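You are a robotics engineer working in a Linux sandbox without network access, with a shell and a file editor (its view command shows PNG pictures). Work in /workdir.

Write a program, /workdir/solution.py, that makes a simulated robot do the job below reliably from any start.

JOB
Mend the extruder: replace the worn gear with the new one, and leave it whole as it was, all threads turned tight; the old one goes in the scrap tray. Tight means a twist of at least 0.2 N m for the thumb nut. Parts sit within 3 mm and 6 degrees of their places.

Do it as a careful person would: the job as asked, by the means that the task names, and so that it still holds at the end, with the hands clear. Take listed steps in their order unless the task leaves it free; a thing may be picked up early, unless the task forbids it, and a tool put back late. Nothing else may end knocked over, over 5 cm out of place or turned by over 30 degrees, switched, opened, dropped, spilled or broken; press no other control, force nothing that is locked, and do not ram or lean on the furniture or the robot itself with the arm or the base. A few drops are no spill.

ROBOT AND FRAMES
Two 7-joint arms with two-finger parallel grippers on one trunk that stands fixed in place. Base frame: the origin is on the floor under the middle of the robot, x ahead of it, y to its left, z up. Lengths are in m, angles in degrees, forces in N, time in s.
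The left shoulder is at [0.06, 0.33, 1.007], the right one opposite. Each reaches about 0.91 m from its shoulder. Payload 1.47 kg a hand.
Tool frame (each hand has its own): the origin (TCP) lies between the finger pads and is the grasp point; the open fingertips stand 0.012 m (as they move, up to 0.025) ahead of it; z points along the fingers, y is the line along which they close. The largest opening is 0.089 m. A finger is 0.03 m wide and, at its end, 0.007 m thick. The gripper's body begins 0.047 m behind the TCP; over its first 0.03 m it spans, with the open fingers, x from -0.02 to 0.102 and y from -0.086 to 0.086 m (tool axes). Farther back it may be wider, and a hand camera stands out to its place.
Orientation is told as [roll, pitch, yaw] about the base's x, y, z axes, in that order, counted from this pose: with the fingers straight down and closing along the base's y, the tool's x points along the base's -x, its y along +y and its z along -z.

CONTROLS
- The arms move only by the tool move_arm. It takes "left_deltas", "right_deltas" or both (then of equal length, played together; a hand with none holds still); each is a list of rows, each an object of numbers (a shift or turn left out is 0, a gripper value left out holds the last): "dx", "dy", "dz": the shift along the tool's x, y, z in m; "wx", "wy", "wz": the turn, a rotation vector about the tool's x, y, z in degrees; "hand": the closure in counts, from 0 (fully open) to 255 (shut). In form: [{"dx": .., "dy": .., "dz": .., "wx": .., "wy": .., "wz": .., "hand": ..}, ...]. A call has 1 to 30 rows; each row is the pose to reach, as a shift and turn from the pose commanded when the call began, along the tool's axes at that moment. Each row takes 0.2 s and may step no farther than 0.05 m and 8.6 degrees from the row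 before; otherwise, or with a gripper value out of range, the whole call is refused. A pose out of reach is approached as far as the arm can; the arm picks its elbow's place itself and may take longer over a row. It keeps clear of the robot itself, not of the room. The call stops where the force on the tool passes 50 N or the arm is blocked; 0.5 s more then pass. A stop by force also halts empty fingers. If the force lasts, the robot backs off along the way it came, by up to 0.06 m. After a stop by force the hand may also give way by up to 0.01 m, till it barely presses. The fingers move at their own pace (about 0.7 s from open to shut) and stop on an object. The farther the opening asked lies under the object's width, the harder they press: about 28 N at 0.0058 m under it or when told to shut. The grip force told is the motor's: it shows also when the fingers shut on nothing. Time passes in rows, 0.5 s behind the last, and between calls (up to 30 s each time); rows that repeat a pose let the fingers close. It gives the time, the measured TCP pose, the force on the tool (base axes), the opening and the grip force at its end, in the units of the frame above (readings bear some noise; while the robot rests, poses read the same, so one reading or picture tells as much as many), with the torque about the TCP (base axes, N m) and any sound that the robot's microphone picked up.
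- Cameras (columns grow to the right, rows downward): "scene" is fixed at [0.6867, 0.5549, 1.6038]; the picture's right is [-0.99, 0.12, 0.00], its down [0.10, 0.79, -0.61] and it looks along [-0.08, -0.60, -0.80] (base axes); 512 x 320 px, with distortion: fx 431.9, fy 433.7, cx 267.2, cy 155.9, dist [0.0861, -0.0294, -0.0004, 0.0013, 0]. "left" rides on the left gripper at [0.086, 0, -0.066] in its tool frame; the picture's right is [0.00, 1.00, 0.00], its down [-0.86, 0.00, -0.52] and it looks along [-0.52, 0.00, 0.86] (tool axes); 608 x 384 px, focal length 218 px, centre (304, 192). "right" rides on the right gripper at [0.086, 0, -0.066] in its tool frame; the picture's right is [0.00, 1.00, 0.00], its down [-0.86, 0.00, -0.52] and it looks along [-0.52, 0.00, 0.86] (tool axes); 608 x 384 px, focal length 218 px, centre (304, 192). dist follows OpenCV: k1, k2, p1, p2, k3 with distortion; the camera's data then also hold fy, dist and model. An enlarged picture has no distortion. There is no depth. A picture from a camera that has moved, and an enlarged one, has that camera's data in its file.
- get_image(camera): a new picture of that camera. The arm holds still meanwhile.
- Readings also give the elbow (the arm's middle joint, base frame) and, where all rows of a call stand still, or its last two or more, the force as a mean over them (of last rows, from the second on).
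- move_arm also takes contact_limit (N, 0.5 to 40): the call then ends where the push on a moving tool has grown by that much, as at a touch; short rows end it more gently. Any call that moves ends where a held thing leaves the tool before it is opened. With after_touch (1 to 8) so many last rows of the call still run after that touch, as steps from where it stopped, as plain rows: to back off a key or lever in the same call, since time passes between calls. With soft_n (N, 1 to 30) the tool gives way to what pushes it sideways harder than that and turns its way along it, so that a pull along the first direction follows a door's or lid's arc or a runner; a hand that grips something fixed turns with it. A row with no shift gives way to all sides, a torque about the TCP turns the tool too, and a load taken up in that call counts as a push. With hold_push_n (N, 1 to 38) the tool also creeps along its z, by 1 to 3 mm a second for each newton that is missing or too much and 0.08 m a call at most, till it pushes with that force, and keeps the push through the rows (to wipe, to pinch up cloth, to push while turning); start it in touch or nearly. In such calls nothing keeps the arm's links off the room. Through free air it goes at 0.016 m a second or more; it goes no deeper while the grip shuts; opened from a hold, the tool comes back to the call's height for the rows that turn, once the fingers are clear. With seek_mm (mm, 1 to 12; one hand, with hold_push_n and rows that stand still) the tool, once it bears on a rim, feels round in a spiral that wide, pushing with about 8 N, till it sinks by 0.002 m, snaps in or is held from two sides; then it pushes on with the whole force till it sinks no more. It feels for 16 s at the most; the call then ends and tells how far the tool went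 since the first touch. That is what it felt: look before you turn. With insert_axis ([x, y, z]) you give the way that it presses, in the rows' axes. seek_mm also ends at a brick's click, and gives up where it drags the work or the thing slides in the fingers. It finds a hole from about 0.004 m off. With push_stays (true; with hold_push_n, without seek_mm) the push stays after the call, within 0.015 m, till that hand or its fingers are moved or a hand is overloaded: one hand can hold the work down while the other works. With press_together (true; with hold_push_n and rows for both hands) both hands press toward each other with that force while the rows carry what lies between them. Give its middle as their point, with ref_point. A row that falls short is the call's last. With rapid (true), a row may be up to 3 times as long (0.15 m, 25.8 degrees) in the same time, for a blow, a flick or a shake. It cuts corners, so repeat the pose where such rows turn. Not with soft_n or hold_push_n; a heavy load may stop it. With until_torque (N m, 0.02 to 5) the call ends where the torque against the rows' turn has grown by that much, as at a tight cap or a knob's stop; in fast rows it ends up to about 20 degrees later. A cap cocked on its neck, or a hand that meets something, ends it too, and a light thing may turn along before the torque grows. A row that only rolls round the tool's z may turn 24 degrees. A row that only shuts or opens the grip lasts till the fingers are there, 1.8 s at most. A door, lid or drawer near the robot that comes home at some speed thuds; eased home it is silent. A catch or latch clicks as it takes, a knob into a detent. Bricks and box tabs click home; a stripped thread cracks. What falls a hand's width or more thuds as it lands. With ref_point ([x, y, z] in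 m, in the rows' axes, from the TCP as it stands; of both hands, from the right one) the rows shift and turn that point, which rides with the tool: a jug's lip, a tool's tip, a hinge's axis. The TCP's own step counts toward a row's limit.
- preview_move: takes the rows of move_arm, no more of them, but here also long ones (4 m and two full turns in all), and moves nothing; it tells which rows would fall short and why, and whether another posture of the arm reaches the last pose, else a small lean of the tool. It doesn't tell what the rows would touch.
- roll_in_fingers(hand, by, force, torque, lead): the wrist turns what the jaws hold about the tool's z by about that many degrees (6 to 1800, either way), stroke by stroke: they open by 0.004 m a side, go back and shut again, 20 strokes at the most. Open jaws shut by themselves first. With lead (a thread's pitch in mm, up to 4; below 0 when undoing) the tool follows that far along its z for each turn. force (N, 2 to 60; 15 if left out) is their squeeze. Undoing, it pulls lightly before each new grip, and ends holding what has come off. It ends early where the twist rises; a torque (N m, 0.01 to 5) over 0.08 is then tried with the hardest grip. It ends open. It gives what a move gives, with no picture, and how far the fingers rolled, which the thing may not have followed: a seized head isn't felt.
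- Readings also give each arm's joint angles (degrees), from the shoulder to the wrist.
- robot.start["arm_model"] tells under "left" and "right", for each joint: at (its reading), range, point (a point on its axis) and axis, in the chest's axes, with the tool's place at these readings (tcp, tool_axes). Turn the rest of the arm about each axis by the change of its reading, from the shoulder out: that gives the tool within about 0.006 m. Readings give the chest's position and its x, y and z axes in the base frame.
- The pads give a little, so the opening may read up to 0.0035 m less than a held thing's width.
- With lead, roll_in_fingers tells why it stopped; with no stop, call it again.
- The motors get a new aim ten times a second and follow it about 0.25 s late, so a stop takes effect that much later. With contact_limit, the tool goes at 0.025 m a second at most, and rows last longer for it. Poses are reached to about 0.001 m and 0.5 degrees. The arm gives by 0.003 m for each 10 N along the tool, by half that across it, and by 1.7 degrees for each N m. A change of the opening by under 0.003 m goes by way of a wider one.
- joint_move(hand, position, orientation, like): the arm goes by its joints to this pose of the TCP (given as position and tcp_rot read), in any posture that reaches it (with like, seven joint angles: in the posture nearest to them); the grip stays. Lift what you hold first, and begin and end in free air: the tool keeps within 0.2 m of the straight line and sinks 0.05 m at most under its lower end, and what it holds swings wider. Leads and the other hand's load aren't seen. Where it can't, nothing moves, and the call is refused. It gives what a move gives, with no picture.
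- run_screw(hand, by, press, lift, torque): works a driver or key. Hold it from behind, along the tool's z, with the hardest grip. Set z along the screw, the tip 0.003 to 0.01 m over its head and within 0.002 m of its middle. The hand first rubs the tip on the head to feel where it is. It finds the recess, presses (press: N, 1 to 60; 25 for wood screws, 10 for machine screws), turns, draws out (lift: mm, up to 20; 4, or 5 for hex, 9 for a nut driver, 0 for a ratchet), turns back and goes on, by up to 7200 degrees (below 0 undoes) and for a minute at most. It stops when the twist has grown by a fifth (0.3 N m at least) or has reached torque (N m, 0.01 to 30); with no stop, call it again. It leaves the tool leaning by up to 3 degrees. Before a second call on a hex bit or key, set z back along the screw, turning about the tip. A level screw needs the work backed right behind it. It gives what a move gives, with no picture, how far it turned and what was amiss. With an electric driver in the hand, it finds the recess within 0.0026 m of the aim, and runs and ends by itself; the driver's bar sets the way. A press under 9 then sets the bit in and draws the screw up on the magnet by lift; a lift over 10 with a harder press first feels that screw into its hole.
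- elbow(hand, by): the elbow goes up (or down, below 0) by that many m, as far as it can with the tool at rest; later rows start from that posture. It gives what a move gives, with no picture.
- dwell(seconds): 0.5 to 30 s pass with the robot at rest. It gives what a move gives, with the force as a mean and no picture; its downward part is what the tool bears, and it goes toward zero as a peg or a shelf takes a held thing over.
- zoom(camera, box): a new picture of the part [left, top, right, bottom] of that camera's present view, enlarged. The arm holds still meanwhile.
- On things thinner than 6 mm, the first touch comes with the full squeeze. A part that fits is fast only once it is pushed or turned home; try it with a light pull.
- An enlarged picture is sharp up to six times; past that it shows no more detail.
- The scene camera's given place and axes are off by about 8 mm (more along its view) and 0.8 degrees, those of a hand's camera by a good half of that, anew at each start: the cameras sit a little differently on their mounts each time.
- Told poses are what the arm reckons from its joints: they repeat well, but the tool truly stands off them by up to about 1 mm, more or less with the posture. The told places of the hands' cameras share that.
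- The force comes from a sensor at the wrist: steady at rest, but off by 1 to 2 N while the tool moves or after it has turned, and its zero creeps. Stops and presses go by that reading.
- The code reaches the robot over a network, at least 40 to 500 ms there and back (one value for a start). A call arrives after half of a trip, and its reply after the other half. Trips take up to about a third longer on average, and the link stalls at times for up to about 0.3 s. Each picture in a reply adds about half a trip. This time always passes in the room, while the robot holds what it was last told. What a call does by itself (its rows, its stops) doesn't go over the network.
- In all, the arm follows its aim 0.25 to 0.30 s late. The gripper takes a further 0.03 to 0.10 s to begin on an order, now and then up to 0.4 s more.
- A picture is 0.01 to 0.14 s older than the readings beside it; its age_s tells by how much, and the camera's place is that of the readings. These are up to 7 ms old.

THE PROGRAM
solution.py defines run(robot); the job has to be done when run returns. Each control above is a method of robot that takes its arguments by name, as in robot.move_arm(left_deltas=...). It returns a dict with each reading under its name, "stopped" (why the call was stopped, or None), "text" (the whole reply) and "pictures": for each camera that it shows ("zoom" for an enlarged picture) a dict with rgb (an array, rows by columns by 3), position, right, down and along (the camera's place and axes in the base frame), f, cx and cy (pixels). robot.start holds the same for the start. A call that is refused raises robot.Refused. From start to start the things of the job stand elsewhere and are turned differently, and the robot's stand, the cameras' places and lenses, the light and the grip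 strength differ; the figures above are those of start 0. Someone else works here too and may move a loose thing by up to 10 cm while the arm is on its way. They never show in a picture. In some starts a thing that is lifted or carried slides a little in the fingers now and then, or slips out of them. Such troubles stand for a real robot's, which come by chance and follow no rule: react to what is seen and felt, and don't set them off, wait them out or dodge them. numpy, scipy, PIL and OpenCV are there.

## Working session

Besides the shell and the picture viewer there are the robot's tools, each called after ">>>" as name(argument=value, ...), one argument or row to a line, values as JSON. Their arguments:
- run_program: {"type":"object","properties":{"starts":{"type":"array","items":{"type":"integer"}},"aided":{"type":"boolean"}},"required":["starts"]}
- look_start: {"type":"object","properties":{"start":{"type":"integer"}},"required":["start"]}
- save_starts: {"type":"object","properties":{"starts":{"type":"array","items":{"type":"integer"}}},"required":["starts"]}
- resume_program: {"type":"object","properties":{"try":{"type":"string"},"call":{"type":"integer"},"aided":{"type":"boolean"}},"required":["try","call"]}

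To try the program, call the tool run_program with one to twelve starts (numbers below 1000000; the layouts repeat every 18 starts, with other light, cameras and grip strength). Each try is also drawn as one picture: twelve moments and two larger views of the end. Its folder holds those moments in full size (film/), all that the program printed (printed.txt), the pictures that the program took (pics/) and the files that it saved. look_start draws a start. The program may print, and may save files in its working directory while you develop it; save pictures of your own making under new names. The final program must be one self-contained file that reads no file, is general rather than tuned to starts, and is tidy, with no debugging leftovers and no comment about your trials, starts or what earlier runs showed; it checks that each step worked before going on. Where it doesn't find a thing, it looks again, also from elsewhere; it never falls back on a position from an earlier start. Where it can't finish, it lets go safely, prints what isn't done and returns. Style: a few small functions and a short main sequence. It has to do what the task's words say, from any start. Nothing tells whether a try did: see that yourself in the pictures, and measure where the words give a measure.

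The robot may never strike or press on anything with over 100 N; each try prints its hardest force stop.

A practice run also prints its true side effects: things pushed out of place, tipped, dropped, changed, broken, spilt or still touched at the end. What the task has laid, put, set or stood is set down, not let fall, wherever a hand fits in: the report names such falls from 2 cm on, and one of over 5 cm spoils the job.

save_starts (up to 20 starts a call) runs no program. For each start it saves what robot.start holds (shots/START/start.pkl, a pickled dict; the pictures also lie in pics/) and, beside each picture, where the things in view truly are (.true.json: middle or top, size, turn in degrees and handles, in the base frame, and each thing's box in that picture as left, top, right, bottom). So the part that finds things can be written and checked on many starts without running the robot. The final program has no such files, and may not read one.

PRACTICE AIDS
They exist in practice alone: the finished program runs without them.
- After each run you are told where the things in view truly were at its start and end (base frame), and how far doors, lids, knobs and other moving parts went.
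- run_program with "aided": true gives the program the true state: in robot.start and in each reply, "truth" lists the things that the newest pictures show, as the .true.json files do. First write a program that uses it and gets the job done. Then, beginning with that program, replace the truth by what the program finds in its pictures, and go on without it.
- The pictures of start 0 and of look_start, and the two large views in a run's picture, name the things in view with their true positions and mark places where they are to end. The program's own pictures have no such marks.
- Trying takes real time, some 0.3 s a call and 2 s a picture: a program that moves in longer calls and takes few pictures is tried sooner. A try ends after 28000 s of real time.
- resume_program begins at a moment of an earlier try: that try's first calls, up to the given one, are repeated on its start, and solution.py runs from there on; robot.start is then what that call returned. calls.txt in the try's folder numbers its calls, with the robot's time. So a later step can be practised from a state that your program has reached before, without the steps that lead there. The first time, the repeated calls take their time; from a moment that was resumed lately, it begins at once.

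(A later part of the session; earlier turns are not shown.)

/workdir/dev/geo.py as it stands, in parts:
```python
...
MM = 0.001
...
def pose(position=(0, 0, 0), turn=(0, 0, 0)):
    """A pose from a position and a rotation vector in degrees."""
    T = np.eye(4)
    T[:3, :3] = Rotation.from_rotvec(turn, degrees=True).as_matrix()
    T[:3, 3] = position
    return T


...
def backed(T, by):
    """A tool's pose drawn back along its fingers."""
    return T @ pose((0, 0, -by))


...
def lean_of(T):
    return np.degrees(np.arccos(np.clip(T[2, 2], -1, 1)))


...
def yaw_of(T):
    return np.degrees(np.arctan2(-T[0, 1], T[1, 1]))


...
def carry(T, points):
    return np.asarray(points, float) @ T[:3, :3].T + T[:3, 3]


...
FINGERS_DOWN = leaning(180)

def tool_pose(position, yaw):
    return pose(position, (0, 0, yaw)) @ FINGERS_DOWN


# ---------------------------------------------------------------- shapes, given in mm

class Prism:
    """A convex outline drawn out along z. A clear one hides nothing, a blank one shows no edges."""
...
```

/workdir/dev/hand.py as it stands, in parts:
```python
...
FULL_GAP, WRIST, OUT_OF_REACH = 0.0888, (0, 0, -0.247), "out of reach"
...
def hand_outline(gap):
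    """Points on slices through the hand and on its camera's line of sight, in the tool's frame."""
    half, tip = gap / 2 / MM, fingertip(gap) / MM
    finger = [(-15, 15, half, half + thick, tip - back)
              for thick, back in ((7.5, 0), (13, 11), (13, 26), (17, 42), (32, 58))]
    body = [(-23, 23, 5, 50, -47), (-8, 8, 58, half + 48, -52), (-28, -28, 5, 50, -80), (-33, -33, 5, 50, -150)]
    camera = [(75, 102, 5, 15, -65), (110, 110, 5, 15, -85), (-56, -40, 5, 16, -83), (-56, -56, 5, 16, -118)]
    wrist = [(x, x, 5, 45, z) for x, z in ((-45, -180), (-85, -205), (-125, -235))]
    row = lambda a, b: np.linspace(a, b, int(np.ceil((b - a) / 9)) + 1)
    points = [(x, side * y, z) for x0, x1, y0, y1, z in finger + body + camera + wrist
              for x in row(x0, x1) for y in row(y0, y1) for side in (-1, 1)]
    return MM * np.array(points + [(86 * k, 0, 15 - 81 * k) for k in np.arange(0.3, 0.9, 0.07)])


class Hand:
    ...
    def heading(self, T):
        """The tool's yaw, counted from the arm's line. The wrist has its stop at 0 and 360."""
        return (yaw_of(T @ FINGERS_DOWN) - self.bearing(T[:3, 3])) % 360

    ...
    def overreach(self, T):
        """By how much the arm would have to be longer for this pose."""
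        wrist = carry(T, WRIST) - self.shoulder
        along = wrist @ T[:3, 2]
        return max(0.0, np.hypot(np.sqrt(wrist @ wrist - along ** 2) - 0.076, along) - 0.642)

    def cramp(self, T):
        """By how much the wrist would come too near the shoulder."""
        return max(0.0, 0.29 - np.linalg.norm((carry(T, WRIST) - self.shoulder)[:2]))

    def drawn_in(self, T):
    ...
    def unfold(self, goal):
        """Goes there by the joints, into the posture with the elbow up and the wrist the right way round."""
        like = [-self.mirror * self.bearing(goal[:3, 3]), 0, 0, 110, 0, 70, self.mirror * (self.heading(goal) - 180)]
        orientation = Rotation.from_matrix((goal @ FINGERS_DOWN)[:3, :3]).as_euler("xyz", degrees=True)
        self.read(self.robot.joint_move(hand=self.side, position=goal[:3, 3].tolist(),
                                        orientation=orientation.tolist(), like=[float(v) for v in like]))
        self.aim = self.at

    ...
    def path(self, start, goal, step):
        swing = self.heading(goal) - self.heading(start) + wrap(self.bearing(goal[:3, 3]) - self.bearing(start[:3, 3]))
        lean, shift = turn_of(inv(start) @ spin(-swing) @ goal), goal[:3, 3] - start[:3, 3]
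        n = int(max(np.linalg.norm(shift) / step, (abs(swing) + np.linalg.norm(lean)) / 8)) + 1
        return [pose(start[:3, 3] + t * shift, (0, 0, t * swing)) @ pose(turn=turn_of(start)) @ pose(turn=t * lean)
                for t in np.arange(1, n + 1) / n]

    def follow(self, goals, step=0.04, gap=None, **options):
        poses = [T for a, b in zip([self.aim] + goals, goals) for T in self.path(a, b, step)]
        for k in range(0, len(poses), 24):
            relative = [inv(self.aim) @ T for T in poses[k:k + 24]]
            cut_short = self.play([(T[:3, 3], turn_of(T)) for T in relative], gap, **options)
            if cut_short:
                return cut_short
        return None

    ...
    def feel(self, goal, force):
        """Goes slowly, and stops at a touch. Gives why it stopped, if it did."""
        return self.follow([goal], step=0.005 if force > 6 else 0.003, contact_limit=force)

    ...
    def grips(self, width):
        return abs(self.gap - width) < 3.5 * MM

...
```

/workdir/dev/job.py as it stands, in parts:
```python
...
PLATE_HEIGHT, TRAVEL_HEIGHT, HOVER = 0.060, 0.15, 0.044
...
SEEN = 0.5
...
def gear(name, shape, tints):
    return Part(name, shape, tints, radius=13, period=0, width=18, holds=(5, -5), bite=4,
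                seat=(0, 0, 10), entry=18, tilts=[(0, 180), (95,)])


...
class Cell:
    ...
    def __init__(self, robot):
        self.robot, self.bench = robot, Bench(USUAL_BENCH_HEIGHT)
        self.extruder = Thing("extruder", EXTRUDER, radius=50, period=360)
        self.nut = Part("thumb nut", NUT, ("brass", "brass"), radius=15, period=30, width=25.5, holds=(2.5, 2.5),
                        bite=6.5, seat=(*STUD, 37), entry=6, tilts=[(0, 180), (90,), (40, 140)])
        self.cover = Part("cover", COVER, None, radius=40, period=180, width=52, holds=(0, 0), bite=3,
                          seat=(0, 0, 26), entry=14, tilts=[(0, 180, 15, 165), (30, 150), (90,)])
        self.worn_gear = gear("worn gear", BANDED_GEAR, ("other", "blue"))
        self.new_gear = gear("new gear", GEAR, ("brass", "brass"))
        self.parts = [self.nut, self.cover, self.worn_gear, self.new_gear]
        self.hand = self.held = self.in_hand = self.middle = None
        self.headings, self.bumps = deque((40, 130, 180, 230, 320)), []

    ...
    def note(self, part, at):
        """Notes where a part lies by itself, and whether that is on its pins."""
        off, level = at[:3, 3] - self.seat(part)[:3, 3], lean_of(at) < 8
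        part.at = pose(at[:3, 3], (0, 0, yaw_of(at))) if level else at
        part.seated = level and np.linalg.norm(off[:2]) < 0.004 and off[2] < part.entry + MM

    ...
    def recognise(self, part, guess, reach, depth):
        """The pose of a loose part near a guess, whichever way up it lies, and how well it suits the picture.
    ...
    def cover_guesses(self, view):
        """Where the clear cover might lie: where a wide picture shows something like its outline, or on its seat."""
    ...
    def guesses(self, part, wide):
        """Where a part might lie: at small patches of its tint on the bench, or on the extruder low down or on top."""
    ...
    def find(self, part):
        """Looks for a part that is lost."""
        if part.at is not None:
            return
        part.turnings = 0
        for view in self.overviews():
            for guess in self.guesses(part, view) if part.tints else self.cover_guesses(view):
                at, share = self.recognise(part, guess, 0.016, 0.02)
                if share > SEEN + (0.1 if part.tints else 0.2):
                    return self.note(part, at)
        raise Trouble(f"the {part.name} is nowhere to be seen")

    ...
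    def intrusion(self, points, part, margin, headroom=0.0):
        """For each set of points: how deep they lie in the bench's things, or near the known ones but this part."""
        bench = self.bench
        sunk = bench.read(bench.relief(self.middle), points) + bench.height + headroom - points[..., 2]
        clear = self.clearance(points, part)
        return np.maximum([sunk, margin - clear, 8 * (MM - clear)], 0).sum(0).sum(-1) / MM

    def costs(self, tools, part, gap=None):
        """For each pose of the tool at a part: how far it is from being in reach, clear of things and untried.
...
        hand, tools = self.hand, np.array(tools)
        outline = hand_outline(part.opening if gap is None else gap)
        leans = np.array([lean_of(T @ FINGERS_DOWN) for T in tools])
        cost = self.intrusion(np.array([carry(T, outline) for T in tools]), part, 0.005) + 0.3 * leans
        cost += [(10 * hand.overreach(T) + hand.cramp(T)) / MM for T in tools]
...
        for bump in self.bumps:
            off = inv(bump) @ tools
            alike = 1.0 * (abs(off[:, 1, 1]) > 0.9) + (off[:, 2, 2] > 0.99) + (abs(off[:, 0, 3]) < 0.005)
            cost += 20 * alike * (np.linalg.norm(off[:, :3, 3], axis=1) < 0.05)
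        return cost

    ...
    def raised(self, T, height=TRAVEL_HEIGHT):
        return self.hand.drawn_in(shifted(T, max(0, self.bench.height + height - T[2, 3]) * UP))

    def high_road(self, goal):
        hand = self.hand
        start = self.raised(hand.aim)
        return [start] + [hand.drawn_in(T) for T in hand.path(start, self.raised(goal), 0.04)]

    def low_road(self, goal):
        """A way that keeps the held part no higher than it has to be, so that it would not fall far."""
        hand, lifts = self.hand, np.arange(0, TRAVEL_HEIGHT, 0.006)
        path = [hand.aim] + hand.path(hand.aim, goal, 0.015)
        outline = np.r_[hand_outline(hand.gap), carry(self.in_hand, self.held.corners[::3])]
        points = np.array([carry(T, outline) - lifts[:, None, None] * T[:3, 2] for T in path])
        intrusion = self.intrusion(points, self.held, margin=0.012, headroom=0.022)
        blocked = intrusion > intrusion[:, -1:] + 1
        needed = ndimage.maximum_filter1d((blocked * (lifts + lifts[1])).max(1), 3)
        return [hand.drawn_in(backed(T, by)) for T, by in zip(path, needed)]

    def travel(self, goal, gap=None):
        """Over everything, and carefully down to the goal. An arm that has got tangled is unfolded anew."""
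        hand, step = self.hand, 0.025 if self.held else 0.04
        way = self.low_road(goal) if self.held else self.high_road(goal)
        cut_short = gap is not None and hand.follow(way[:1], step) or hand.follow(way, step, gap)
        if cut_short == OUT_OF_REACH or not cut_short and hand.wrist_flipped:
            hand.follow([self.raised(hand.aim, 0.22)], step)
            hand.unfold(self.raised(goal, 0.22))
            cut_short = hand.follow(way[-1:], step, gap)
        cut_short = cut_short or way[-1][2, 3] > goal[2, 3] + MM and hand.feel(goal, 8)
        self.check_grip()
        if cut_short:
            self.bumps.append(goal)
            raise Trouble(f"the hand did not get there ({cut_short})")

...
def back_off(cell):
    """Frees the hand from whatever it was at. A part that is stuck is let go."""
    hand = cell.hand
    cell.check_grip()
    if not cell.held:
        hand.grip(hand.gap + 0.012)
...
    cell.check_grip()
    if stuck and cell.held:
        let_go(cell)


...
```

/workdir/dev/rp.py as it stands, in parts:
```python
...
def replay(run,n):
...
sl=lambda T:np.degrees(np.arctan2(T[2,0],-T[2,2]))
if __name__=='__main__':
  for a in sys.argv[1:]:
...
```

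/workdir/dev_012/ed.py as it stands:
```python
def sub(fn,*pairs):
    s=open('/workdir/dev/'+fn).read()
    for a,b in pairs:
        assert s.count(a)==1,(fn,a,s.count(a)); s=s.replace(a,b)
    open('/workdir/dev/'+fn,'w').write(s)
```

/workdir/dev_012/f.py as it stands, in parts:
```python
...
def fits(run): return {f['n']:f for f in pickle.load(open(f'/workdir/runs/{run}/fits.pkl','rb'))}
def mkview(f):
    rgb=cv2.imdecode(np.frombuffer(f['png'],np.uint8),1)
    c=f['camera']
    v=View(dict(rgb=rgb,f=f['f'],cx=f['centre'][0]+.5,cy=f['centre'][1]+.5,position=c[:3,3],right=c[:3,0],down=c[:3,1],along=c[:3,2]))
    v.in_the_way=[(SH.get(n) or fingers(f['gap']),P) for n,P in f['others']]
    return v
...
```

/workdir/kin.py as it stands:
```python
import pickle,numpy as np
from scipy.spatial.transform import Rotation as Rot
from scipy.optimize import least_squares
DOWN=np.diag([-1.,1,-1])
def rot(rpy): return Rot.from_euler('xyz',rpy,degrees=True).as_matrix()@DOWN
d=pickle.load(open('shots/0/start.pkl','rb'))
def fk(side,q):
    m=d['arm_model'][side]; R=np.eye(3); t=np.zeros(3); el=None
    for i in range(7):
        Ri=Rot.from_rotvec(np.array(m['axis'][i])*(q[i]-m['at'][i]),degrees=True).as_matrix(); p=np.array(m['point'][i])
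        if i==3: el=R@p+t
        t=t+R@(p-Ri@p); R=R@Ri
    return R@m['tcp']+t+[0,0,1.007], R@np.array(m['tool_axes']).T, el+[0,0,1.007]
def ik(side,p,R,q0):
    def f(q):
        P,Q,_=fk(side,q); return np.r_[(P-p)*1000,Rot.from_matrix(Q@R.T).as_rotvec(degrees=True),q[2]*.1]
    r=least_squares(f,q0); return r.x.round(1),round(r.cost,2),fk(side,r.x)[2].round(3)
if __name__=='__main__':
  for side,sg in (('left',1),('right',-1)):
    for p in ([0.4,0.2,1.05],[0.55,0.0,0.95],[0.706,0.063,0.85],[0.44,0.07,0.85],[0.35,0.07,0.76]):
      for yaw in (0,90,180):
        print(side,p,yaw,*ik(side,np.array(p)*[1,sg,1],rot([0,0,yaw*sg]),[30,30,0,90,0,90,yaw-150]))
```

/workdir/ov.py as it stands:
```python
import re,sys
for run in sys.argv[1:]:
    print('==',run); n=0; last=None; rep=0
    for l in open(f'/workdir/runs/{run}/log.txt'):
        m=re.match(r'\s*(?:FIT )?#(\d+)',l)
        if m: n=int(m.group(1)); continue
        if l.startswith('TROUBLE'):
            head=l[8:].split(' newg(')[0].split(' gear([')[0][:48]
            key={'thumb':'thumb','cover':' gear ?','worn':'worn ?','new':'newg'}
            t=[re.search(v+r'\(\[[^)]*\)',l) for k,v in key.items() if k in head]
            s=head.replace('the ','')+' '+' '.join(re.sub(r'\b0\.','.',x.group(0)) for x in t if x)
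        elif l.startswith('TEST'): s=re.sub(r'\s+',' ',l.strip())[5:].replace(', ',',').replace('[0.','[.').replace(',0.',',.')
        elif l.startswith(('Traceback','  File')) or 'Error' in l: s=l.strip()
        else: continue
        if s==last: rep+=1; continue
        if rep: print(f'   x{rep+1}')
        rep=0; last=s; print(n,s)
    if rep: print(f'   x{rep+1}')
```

```bash
cd /workdir; cat > k3.py <<'EOF'
from kin import *
for r in (.42,.52,.62):
  for lean in (45,-35,-48):
    out=[]
    for h in range(30,331,30):
      q=np.array([0,20,0,100,0,60,h-180.]); 
      for l in np.linspace(0,lean,6):
        R=Rot.from_euler('z',h,degrees=True).as_matrix()@DOWN@Rot.from_euler('y',l,degrees=True).as_matrix()
        q,c,_=ik('left',np.array([.06+r,.33,.79]),R,q)
      out.append(f"{h}:"+('--' if c>1 else f"{q[4]:.0f},{q[5]:.0f},{q[6]:.0f}"))
    print(r,lean,' '.join(out))
EOF
python3 k3.py
```

```text
0.42 45 30:15,88,-165 60:31,76,-153 90:50,61,-146 120:78,45,-144 150:120,29,-150 180:-0,-52,-0 210:-120,29,150 240:-78,45,144 270:-50,61,146 300:-31,76,153 330:-15,88,165
0.42 -35 30:-105,17,-49 60:-69,35,-49 90:-45,52,-41 120:-28,66,-30 150:-13,76,-16 180:-0,80,0 210:13,76,16 240:28,66,30 270:45,52,41 300:69,35,49 330:105,17,49
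0.42 -48 30:-122,33,-26 60:-79,48,-34 90:-51,64,-32 120:-31,80,-26 150:-15,92,-15 180:-0,97,0 210:15,92,15 240:31,80,26 270:51,64,32 300:79,48,34 330:122,33,26
0.52 45 30:16,105,-160 60:31,86,-146 90:48,65,-138 120:74,45,-134 150:113,25,-140 180:0,-39,-0 210:-113,25,140 240:-74,45,134 270:-48,65,138 300:-31,86,146 330:-16,105,160
0.52 -35 30:-92,16,-63 60:-62,37,-59 90:-42,57,-49 120:-27,75,-36 150:-13,89,-20 180:-0,94,0 210:13,89,20 240:27,75,36 270:42,57,49 300:62,37,59 330:92,16,63
0.52 -48 30:-117,29,-35 60:-77,47,-42 90:-50,68,-41 120:-32,89,-34 150:-17,110,-21 180:0,125,0 210:17,110,21 240:32,89,34 270:50,68,41 300:77,47,42 330:117,29,35
0.62 45 30:-- 60:-- 90:46,72,-127 120:68,46,-123 150:100,22,-125 180:0,-27,-0 210:-100,22,125 240:-68,46,123 270:-46,72,127 300:-- 330:--
0.62 -35 30:-73,18,-82 60:-54,41,-70 90:-38,65,-58 120:-26,91,-45 150:-- 180:-- 210:-- 240:26,91,45 270:38,65,58 300:54,41,70 330:73,18,82
0.62 -48 30:-106,25,-48 60:-71,48,-54 90:-48,75,-52 120:-- 150:-- 180:-- 210:-- 240:-- 270:48,75,52 300:71,48,54 330:106,25,48
```

```bash
cd /workdir/dev; python3 - <<'EOF'
from ed import sub
sub('geo.py',('''def tool_pose(position, yaw):
    return pose(position, (0, 0, yaw)) @ FINGERS_DOWN
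''','''def tool_pose(position, yaw):
    return pose(position, (0, 0, yaw)) @ FINGERS_DOWN


def straight_down(T):
    return tool_pose(T[:3, 3], yaw_of(T))
'''))
sub('hand.py',
('''    def cramp(self, T):
        """By how much the wrist would come too near the shoulder."""
        return max(0.0, 0.29 - np.linalg.norm((carry(T, WRIST) - self.shoulder)[:2]))
''','''    def splay(self, T):
        """By how many degrees the tool would point farther outward than the forearm, so that the wrist flips."""
        wrist = (carry(T, WRIST) - self.shoulder) * (1, 1, 0)
        reach = np.linalg.norm(wrist)
        return max(0.0, np.degrees(np.arctan2(T[:3, 2] @ wrist / reach, -T[2, 2])) - 140 * (reach - 0.3))
'''),
('''    def follow(self, goals,''','''    def route(self, start, goal, step):
        """A path that swings far only with the fingers straight down."""
        stops = [start, goal]
        if abs(self.heading(goal) - self.heading(start)) > 60:
            stops[1:1] = [straight_down(T) for T in stops if lean_of(T) < 175]
        return [T for a, b in zip(stops, stops[1:]) for T in self.path(a, b, step)]

    def follow(self, goals,'''),
("        return abs(self.gap - width) < 3.5 * MM","        return -3.5 * MM < self.gap - width < 6 * MM"),
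('''    body = [(-23, 23, 5, 50, -47), (-8, 8, 58, half + 48, -52), (-28, -28, 5, 50, -80), (-33, -33, 5, 50, -150)]
    camera = [(75, 102, 5, 15, -65), (110, 110, 5, 15, -85), (-56, -40, 5, 16, -83), (-56, -56, 5, 16, -118)]
    wrist = [(x, x, 5, 45, z) for x, z in ((-45, -180), (-85, -205), (-125, -235))]
''','''    body = [(-23, 23, 5, 50, -47), (-8, 8, 58, half + 48, -52), (-8, 8, 58, half + 40, -68)]
    body += [(x, x, 5, 52, -z) for z in range(62, 190, 15) for x in (-20 - z / 10, 20 + z / 10)]
    camera = [(75, 102, 5, 15, -65), (110, 110, 5, 15, -85), (45, 72, 5, 5, -95)]
    back = [(-56, -40, 5, 16, z) for z in (-83, -100, -118)]
'''),
("finger + body + camera + wrist","finger + body + camera + back"),
)
sub('job.py',
('''        """For each pose of the tool at a part: how far it is from being in reach, clear of things and untried.
        A steep hand has to point away from the robot."""''','''        """For each pose of the tool at a part: how far it is from being in reach, clear of things and untried."""'''),
("""        leans = np.array([lean_of(T @ FINGERS_DOWN) for T in tools])
        cost = self.intrusion(np.array([carry(T, outline) for T in tools]), part, 0.005) + 0.3 * leans
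        cost += [(10 * hand.overreach(T) + hand.cramp(T)) / MM for T in tools]
        cost += 5 * np.maximum(np.abs([hand.heading(T) - 180 for T in tools]) - np.where(leans > 36, 45, 155), 0)
""","""        cost = self.intrusion(np.array([carry(T, outline) for T in tools]), part, 0.005)
        cost += [0.3 * lean_of(T @ FINGERS_DOWN) + 10 * hand.overreach(T) / MM + 4 * hand.splay(T)
                 + 5 * max(abs(hand.heading(T) - 180) - 155, 0) for T in tools]
"""),
("hand.path(start, self.raised(goal), 0.04)","hand.route(start, self.raised(goal), 0.04)"),
("hand.path(hand.aim, goal, 0.015)","hand.route(hand.aim, goal, 0.015)"),
("""            hand.unfold(self.raised(goal, 0.22))
""","""            hand.unfold(self.raised(straight_down(goal), 0.22))
"""),
("""    stuck = hand.feel(backed(hand.aim, HOVER), 10)
""","""    stuck = hand.feel(backed(hand.aim, HOVER), 10) not in (None, OUT_OF_REACH)
"""),
("tilts=[(0, 180), (95,)])","tilts=[(0, 180), (95,), (40, 140), (20, 65, 120)])"),
("""            for guess in self.guesses(part, view) if part.tints else self.cover_guesses(view):
                at, share = self.recognise(part, guess, 0.016, 0.02)
                if share > SEEN + (0.1 if part.tints else 0.2):
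                    return self.note(part, at)
""","""            best = (None, SEEN + (0.1 if part.tints else 0.2))
            for guess in self.guesses(part, view) if part.tints else self.cover_guesses(view):
                best = max(best, self.recognise(part, guess, 0.016, 0.02), key=lambda found: found[1])
                if best[1] > 0.8:
                    break
            if best[0] is not None:
                return self.note(part, best[0])
"""),
)
EOF
cat > rc.py <<'EOF'
from rp import *
import time
def rerun(run,lo,hi,name,who='find',st=None):
    F=fits(run); 
    for n,f in F.items():
        if lo<=n<=hi and who in f['who'] and f['name']=={'worn_gear':'worn','new_gear':'gear'}.get(name,name):
            cell,_,_=replay(run,st or n); p=getattr(cell,name); p.at=None; p.seated=False
            v=mkview(f); cell.close_up=lambda *a:v; t=time.time()
            at,s=cell.recognise(p,f['guess'],f['reach'],f['depth'])
            print(n,f"guess {f['guess'][:3,3]*1000} was {f['share']:.2f} now {s:.2f} at {at[:3,3]*1000} tilt {lean_of(at):.0f} true {f['true']} {time.time()-t:.0f}s")
if __name__=='__main__':
    a=sys.argv; rerun(a[1],int(a[2]),int(a[3]),*a[4:])
EOF
python3 rc.py 014_start1 159 185 worn_gear; python3 t17.py | grep grasp | cut -c1-130
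```

```text
168 guess [ 521.9 -116.4  751.1] was 0.28 now 0.26 at [ 536.5 -110.5  752.2] tilt 140 true ([0.571, 0.011, 0.816], -135.0, 41) 12s
170 guess [560.1   8.6 824.1] was 0.48 now 0.73 at [572.   10.7 815.1] tilt 41 true ([0.571, 0.011, 0.816], -135.0, 41) 8s
171 guess [580.3   9.6 759.1] was 0.00 now -0.47 at [580.3   9.6 759.1] tilt 120 true ([0.571, 0.011, 0.816], -135.0, 41) 2s
175 guess [ 526.3 -115.9  751.1] was 0.44 now 0.41 at [ 537.7 -111.3  755.8] tilt 93 true ([0.571, 0.011, 0.816], -135.0, 41) 15s
177 guess [564.9   3.2 824.1] was 0.47 now 0.80 at [572.   10.7 814.9] tilt 41 true ([0.571, 0.011, 0.816], -135.0, 41) 9s
178 guess [557.8  21.6 759.1] was 0.00 now -0.53 at [557.8  21.6 759.1] tilt 40 true ([0.571, 0.011, 0.816], -135.0, 41) 2s
182 guess [ 616.5 -145.7  751.1] was 0.51 now 0.20 at [ 606.1 -157.9  752.2] tilt 139 true ([0.571, 0.011, 0.816], -135.0, 41) 14s
183 guess [ 525.5 -117.1  751.1] was 0.45 now 0.21 at [ 522.7 -130.3  751.6] tilt 120 true ([0.571, 0.011, 0.816], -135.0, 41) 10s
185 guess [566.2   5.  824.1] was 0.50 now 0.86 at [572.3  10.5 816. ] tilt 41 true ([0.571, 0.011, 0.816], -135.0, 41) 7s
0 cover grasp lean 45 h233 c13 in_hand [ 4.7 -0.  35.7] -> r0.55 lean -45 h238 c14 over 0 tilt 90 at[532.  56. 774.] cpu 0.2 0.1 [
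0 cover grasp lean 45 h241 c14 in_hand [-12.4  -0.   31.9] -> r0.55 lean -35 h252 c11 over 0 tilt 10 at[532.   56.  749.8] cpu 0.2
0 thumb nut grasp lean -35 h253 c11 in_hand [ 4.1  0.  23.5] -> r0.55 lean 45 h257 c13 over 0 tilt 100 at[568. 108. 754.] cpu 0.6 
0 thumb nut grasp lean 45 h73 c13 in_hand [ 2.5  0.  23.3] -> r0.55 lean -35 h76 c11 over 0 tilt 10 at[568.  108.  748.1] cpu 0.2 
0 new gear grasp lean -35 h77 c11 in_hand [ 1.5  0.  26. ] -> r0.56 lean 45 h73 c15 over 0 tilt 100 at[564.   92.  750.5] cpu 0.6 
0 new gear grasp lean 45 h257 c13 in_hand [ 0.7  0.  26. ] -> r0.56 lean -35 h254 c11 over 0 tilt 15 at[564.   92.  752.2] cpu 0.2
5 cover grasp lean -0 h162 c0 in_hand [-0.   0.  19.5] -> r0.61 lean -0 h135 c0 over 0 tilt 180 at[520.  64. 744.] cpu 0.2 0.0 [77
5 cover grasp lean 45 h133 c13 in_hand [ 4.7 -0.  35.7] -> r0.58 lean -45 h77 c14 over 0 tilt 90 at[516.  24. 774.] cpu 0.2 0.1 [7
5 cover grasp lean 45 h74 c13 in_hand [-12.4   0.   31.9] -> r0.58 lean -35 h78 c11 over 0 tilt 10 at[516.   24.  749.8] cpu 0.1 0
5 thumb nut grasp lean -35 h66 c11 in_hand [ 4.   0.  23.6] -> r0.58 lean 45 h58 c13 over 0 tilt 100 at[532.    0.  753.8] cpu 0.6
5 thumb nut grasp lean -35 h61 c11 in_hand [-4.9  0.  22.8] -> r0.58 lean 45 h59 c13 over 0 tilt 10 at[532.    0.  748.1] cpu 0.2 
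5 new gear grasp lean 45 h57 c13 in_hand [-3.5  0.  24.7] -> r0.54 lean -35 h62 c11 over 0 tilt 100 at[524.  -48.  750.5] cpu 0.6 
5 new gear grasp lean 45 h58 c13 in_hand [ 0.7  0.  26. ] -> r0.54 lean -35 h61 c11 over 0 tilt 15 at[524.  -48.  752.2] cpu 0.2 0
12 cover grasp lean -0 h163 c0 in_hand [ 0.   0.  19.5] -> r0.40 lean -0 h120 c0 over 0 tilt 180 at[380. -88. 744.] cpu 0.2 0.0 [7
12 cover grasp lean 45 h116 c13 in_hand [ 4.7 -0.  35.7] -> r0.40 lean -45 h123 c14 over 0 tilt 90 at[380. -88. 774.] cpu 0.2 0.1 
12 cover grasp lean 45 h118 c13 in_hand [-12.4  -0.   31.9] -> r0.40 lean -35 h123 c10 over 0 tilt 10 at[380.  -88.  749.8] cpu 0.
12 thumb nut grasp lean -35 h104 c11 in_hand [ 4.1  0.  23.5] -> r0.43 lean 45 h102 c13 over 0 tilt 100 at[404. -68. 754.] cpu 0.7
12 thumb nut grasp lean 45 h287 c13 in_hand [ 2.5  0.  23.3] -> r0.43 lean -35 h284 c11 over 0 tilt 10 at[404.  -68.  748.1] cpu 0
12 new gear grasp lean 45 h234 c13 in_hand [-3.5  0.  24.7] -> r0.43 lean -35 h238 c11 over 0 tilt 100 at[404.  -64.  750.5] cpu 0
12 new gear grasp lean 45 h242 c13 in_hand [ 0.7  0.  26. ] -> r0.67 lean -35 h269 c11 over 0 tilt 15 at[592.   76.  752.2] cpu 0.
```

```bash
cd /workdir; python3 ov.py 014_start5 014_start0 014_start4 014_start12 | grep -v "^[0-9]* found\|slipped" | cut -c1-120
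```

```text
== 014_start5
105 flipping cover
119 a move was cut short (out of reach) 
126 cover is not where it should be  gear([.409,-.078,.744],174.0,0)
158 righting cover ([.57,.105,.744],130.0,180)
212 righted cover ([.486,-0.056,.744],-118.0,0)
212 flipping thumb nut
246 righting thumb nut ([.586,.058,.747],134.0,180)
282 thumb nut did not come to stand thumb([.54,.016,.757],59.0,10)
289 thumb nut is not where it should be thumb([.593,.009,.747],5.0,180)
330 righted thumb nut ([.587,.059,.747],-16.0,0)
330 flipping new gear
336 fingers met something at new gear newg([.671,.066,.754],93.0,0)
   x2
397 righting new gear ([.689,-0.155,.75],-33.0,180)
435 new gear did not come to stand newg([.54,.017,.76],172.0,15)
441 new gear did not come to stand newg([.524,.049,.777],-154.0,15)
450 righted new gear ([.493,.032,.75],-125.0,0)
511 cover did not go down onto its seat  gear([.643,-.048,.839],-135.0,0)
519 cover did not go down onto its seat  gear([.643,-.048,.838],-135.0,0)
== 014_start0
104 flipping cover
151 righting cover ([.608,.184,.744],-89.0,180)
198 righted cover ([.607,.184,.744],90.0,0)
198 flipping thumb nut
233 righting thumb nut ([.552,.044,.747],-142.0,179)
308 righted thumb nut ([.552,.048,.747],-96.0,0)
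308 flipping new gear
344 righting new gear ([.516,-0.003,.75],160.0,180)
400 righted new gear ([.503,.09,.75],169.0,0)
== 014_start4
82 drop thumb nut near [487.9 59.7 791.7]
118 drop cover near [489.9 72.5 803.6]
155 drop worn gear near [608. 58.3 853.3]
263 thumb nut did not come to stand thumb([.558,.168,.767],-109.0,96)
287 thumb nut did not come to stand thumb([.623,.181,.765],142.0,10)
294 thumb nut is not where it should be thumb([.649,.114,.75],-29.0,32)
== 014_start12
105 flipping cover
150 righting cover ([.373,-0.065,.75],86.0,170)
181 righted cover ([.366,-0.082,.744],-109.0,0)
181 flipping thumb nut
216 righting thumb nut ([.367,.075,.749],-44.0,168)
252 a move was cut short (out of reach) 
257 thumb nut is not where it should be thumb([.423,-.037,.752],-105.0,90)
291 righted thumb nut ([.369,.017,.925],148.0,26)
291 flipping new gear
301 fingers met something at new gear newg([.432,.142,.754],85.0,0)
309 fingers met something at new gear newg([.432,.143,.754],86.0,0)
314 righting new gear ([.432,.143,.754],86.0,0)
338 righted new gear ([.372,.043,.75],81.0,0)
```

```bash
cd /workdir; ./lg.sh 014_start5 278 289 | cut -c1-150; ./lg.sh 014_start5 333 336 | cut -c1-150;  ./lg.sh 014_start5 431 441 | cut -c1-150; ./lg.sh 014_start5 500 530 | cut -c1-150; echo; ./lg.sh 014_start4 257 263 | cut -c1-150;  ./lg.sh 014_start4 283 294 | cut -c1-150; echo; ./lg.sh 014_start12 297 309 | cut -c1-150
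```

```text
#278 travel<set_downp[556.7 2.3 817.2] r[0 -35 171] F[-1 0 0] gap24.0
#279 travel<set_dow p[553 14 792] r[0 -35 171] gap24.0
#281 nut sight_held .97 at [540.7 15.8 771.6] yaw 1.0 lean 9.9 intool [1.7 . 24. ] true ([.54,.016,.772],58.0,10)
#282 set_down<lay_a p[552 15 777] r[0 -35 171] F[1 1 -1] gap24.0 STOP row 6 : touch
TROUBLE the thumb nut did not come to stand
#283 back_off<attem p[560 13 790] r[0 -35 171] gap24.0 !OOR row 4 (row 4: the arm is stretched; short by .006 m and .0 degrees)
#284 grip<let_gop[559.6 12.8 789.4] r[0 -35 171] gap39.2
#285 rise<let_gop[558.7 11.3 819.3] r[0 -35 171] gap39.2
#286 travel<hoverp[544.6 2.5 889.6] r[0 -35 171] gap39.2
#287 travel<hoverp[547.6 15.1 889.7] r[0 0 141] gap39.2
#288 travel<hover p[547 15 834] r[0 0 141] gap39.2
#289 nut sight .00 at [547.8 21.8 755.1] yaw 11.3 lean .3 intool [-4.1 -6.7 79.5] true ([.593,.009,.747],5.0,180)
TROUBLE the thumb nut is not where it should be
#333 travel<hover p[622 65 803] r[-1 45 180] gap32.0
#334 gear sight .93 at [670.3 64.6 754.8] yaw .0 lean 179.9 intool [.1 1.3 68.8] true ([.671,.066,.754],93.0,0)
#335 approach<take p[638 65 790] r[-1 45 180] gap32.0
#336 approach<take p[651 66 778] r[-1 45 180] F[-1 0 1] gap32.0 STOP row 8 : touch
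TROUBLE the fingers met something at the new gear
#431 travel<set_downp[562.1 -12.5 828.3] r[0 -35 126] F[-1 0 0] gap17.6
#432 travel<set_dow p[549 5 799] r[0 -35 126] gap17.6
#434 gear sight_held .85 at [540.2 15.6 776.2] yaw -45.6 lean 16.2 intool [.7 .5 27.2] true ([.54,.017,.777],173.0,15)
#435 set_down<lay_a p[550 4 782] r[0 -35 125] F[-1 -2 0] gap17.6 STOP row 6 : touch
TROUBLE the new gear did not come to stand
#436 back_off<attem p[564 -16 819] r[0 -35 126] gap17.6
#437 travel<set_downp[562.8 27.4 848.4] r[0 -35 159] F[0 0 -1] gap17.6
#438 travel<set_dow p[538 45 800] r[0 -35 159] F[0 0 -1] gap17.6
#440 gear sight_held .84 at [523.6 48.9 777.4] yaw -11.9 lean 15.9 intool [.7 .5 27. ] true ([.524,.05,.778],-154.0,15)
#441 set_down<lay_a p[538 44 799] r[0 -35 159] gap17.6 STOP row 2 : touch
TROUBLE the new gear did not come to stand
#500 lift<lift p[485 -57 780] r[0 0 -118] F[0 0 -1] gap52.0
#501 cover sight_held .82 at [484.5 -56.6 760.7] yaw -117.6 lean .2 intool [-.4 -.1 20. ] true ([.486,-.056,.761],-117.0,0)
#502 travel<line_upp[643. -47.6 877.1] r[0 0 -135] gap52.0
#503 extruder sight_extruder .84 at [641.5 -47.8 799.5] yaw -134.8 lean .0 intool [-1. -.7 77.5] true ([.642,-.048,.788],-135.0,0)
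#504 cover sight_held .75 at [642.5 -47.7 857.1] yaw -134.7 lean .7 intool [-.1 -. 20.1] true ([.643,-.048,.858],-135.0,0)
#505 line_up<fit p[641 -47 863] r[0 0 -135] gap52.0
#506 extruder sight_extruder .84 at [641.6 -47.7 799.5] yaw -134.9 lean .0 intool [.5 .8 64.1] true ([.642,-.048,.788],-135.0,0)
#507 cover sight_held .77 at [640.8 -47.5 843.6] yaw -134.7 lean .6 intool [-.3 -. 20.1] true ([.642,-.047,.845],-135.0,0)
#508 line_up<fit p[642 -48 863] r[0 0 -135] gap52.0
#509 extruder sight_extruder .82 at [641.7 -47.6 799.5] yaw -134.9 lean .0 intool [-.8 -.1 64. ] true ([.642,-.048,.788],-135.0,0)
#510 cover sight_held .79 at [642. -47.6 843.6] yaw -134.8 lean .4 intool [-.3 -.1 20. ] true ([.643,-.047,.844],-135.0,0)
#511 lower<fit p[643 -48 858] r[0 0 -135] F[-1 -1 0] gap52.0 STOP row 5 : touch
TROUBLE the cover did not go down onto its seat
#512 back_off<attem p[642 -47 902] r[0 0 -135] gap52.0
#513 travel<line_upp[642.1 -47.2 877.3] r[0 0 -135] gap52.0
#514 extruder sight_extruder .86 at [641.7 -47.5 799.5] yaw -134.8 lean .0 intool [.3 .4 78.1] true ([.642,-.048,.788],-135.0,0)
#515 cover sight_held .81 at [641.5 -47.4 857.8] yaw -134.7 lean .6 intool [-.3 -. 19.9] true ([.642,-.047,.859],-135.0,0)
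#516 line_up<fit p[642 -47 863] r[0 0 -135] gap52.0
#517 extruder sight_extruder .80 at [641.3 -47.8 799.5] yaw -134.9 lean .0 intool [-.7 .2 63.9] true ([.642,-.048,.788],-135.0,0)
#518 cover sight_held .78 at [641.4 -47.6 843.4] yaw -134.8 lean .3 intool [-.4 -.1 20.1] true ([.642,-.047,.844],-135.0,0)
#519 lower<fit p[642 -48 857] r[0 0 -135] gap52.0 STOP row 4 : touch
TROUBLE the cover did not go down onto its seat
#520 back_off<attem p[642 -47 902] r[0 0 -135] gap52.0
#521 travel<line_upp[642. -47. 877.8] r[0 0 -135] gap52.0
#522 extruder sight_extruder .86 at [641.5 -47.7 799.5] yaw -134.9 lean .0 intool [.1 .6 78.7] true ([.642,-.048,.788],-135.0,0)
#523 cover sight_held .83 at [641.2 -47.3 858.4] yaw -134.8 lean .6 intool [-.3 -. 19.9] true ([.642,-.047,.859],-135.0,0)
#524 line_up<fit p[642 -47 862] r[0 0 -135] gap52.0
#525 extruder sight_extruder .82 at [641.7 -47.6 799.5] yaw -134.9 lean .0 intool [.3 .2 63.4] true ([.642,-.048,.788],-135.0,0)
#526 cover sight_held .77 at [641.4 -47.6 843. ] yaw -134.8 lean .4 intool [-.3 -. 20. ] true ([.642,-.048,.844],-135.0,0)
#527 lower<fit p[642 -48 845] r[0 0 -135] F[0 0 2] gap52.0
#528 grip<let_gop[641.8 -47.5 842.2] r[0 0 -135] gap66.0
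#529 rise<let_gop[641.7 -47.6 872.2] r[0 0 -135] gap66.0
#530 extruder sight_extruder .83 at [641.8 -47.6 799.5] yaw -134.9 lean .0 intool [.1 .4 73. ] true ([.642,-.048,.788],-135.0,0)

#257 lift<lift p[489 120 777] r[0 45 139] F[0 0 -1] gap24.1
#258 nut sight_held .78 at [498.8 111.2 756.1] yaw -4.7 lean 178.3 intool [-5.5 . 22.8] true ([.497,.111,.754],-65.0,179)
#259 travel<set_downp[588.4 149.5 820.1] r[0 -35 147] F[-1 1 -1] gap24.1
#260 travel<set_dow p[574 159 796] r[0 -35 147] gap24.1
#262 nut sight_held .91 at [560. 169.1 777.7] yaw -28.6 lean 95.3 intool [-5.5 . 24.6] true ([.558,.169,.778],-109.0,96)
#263 set_down<lay_a p[574 158 786] r[0 -35 147] F[-1 1 0] gap24.1 STOP row 6 : touch
TROUBLE the thumb nut did not come to stand
#283 travel<set_downp[615.8 140.7 864.2] r[0 -35 120] gap24.1
#284 travel<set_dow p[629 170 794] r[0 -35 120] F[0 0 -1] gap24.1
#286 nut sight_held .96 at [623.6 179.9 772.9] yaw -50.5 lean 9.6 intool [1.5 -. 23.7] true ([.622,.18,.773],142.0,10)
#287 set_down<lay_a p[630 171 787] r[0 -35 120] F[0 2 1] gap24.1 STOP row 5 : touch
TROUBLE the thumb nut did not come to stand
#288 back_off<attem p[638 152 818] r[0 -35 120] gap24.1 !OOR row 9 (row 9: the arm is stretched; short by .006 m and .0 degrees)
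#289 grip<let_gop[638.1 150.5 818.3] r[0 -34 120] F[0 0 -1] gap39.2
#290 rise<let_gop[636.6 151.7 848. ] r[0 -34 120] gap39.2
#291 travel<hoverp[620.3 156.5 890.9] r[0 -34 120] gap39.2
#292 travel<hoverp[636.7 151.5 892.1] r[0 -10 120] gap39.2
#293 travel<hover p[637 152 863] r[0 -10 120] F[1 0 0] gap39.2
#294 nut sight .00 at [638.7 168.8 791.3] yaw -50.4 lean .2 intool [-1.6 -8.8 73.1] true ([.649,.114,.75],-29.0,32)
TROUBLE the thumb nut is not where it should be

#297 travel<hoverp[418.9 93.1 889.7] r[0 45 -100] F[0 1 0] gap32.0
#298 travel<hover p[419 93 804] r[0 45 -100] gap32.0
#299 gear sight .95 at [428.4 140. 755.1] yaw .0 lean 179.7 intool [-1.9 1.3 68.9] true ([.428,.139,.754],89.0,0)
#300 approach<take p[424 108 790] r[0 45 -100] gap32.0
#301 approach<take p[425 112 787] r[0 45 -100] F[0 0 2] gap32.0 STOP row 5 : touch
TROUBLE the fingers met something at the new gear
#302 grip<back_offp[424.4 111.1 786.2] r[0 45 -100] gap44.0
#303 back_off<attem p[418 82 818] r[0 45 -100] gap44.0
#304 travel<hoverp[418.7 80.9 888.7] r[0 45 -100] gap44.0
#305 travel<hoverp[383.2 130.5 888.4] r[0 45 -170] gap32.0
#306 travel<hover p[383 130 802] r[0 45 -170] gap32.0
#307 gear sight .95 at [431.4 142.8 755.2] yaw .0 lean 179.9 intool [2.2 -2.7 68.6] true ([.432,.142,.754],85.0,0)
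#308 approach<take p[399 137 789] r[0 45 -170] gap32.0
#309 approach<take p[408 138 783] r[0 45 -170] F[1 0 1] gap32.0 STOP row 6 : touch
TROUBLE the fingers met something at the new gear
```

```bash
cd /workdir; ls; ls dev; wc -l dev/*.py; cat dev/build.sh
```

```text
base.py
dev
dev_009
dev_011
dev_012
k2.py
k3.py
kin.py
lg.sh
m.py
ov.py
pics
runs
s1.png
s2.png
shares.py
sheet.py
shots
solution.py
start0
C1.npy
build.sh
dbg.py
ds.py
ed.py
ev1.py
ev1far.py
ev2.py
ev3.py
ev4.py
ev5.py
f.py
f010.py
geo.py
hand.py
head.py
job.py
job_010.py
rc.py
rp.py
seeing.py
solution_008.py
t1.py
t10.py
t11.py
t12.py
t13.py
t14.py
t15.py
t16.py
t17.py
t18.py
t19.py
t2.py
t20.py
t3.py
t4.py
t5.py
t6.py
t7.py
t8.py
t9.py
util.py
v1.py
v2.py
x1.py
x2.py
x3.py
    83 dev/dbg.py
    14 dev/ds.py
     5 dev/ed.py
    31 dev/ev1.py
    31 dev/ev1far.py
    30 dev/ev2.py
    13 dev/ev3.py
    16 dev/ev4.py
     8 dev/ev5.py
    25 dev/f.py
    25 dev/f010.py
   277 dev/geo.py
   192 dev/hand.py
     5 dev/head.py
   826 dev/job.py
   699 dev/job_010.py
    12 dev/rc.py
    19 dev/rp.py
   102 dev/seeing.py
  1074 dev/solution_008.py
    15 dev/t1.py
    17 dev/t10.py
    25 dev/t11.py
    34 dev/t12.py
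    19 dev/t13.py
    10 dev/t14.py
    14 dev/t15.py
    14 dev/t16.py
    30 dev/t17.py
    19 dev/t18.py
    16 dev/t19.py
    25 dev/t2.py
    10 dev/t20.py
    17 dev/t3.py
    27 dev/t4.py
    28 dev/t5.py
    17 dev/t6.py
    20 dev/t7.py
    13 dev/t8.py
    13 dev/t9.py
    52 dev/util.py
    12 dev/v1.py
     7 dev/v2.py
    11 dev/x1.py
    82 dev/x2.py
    26 dev/x3.py
  4060 total
#!/bin/bash
cd /workdir/dev; cat head.py geo.py seeing.py hand.py job.py "$@" > ../solution.py; python3 -c "import ast;ast.parse(open('/workdir/solution.py').read())" && wc -l ../solution.py
```

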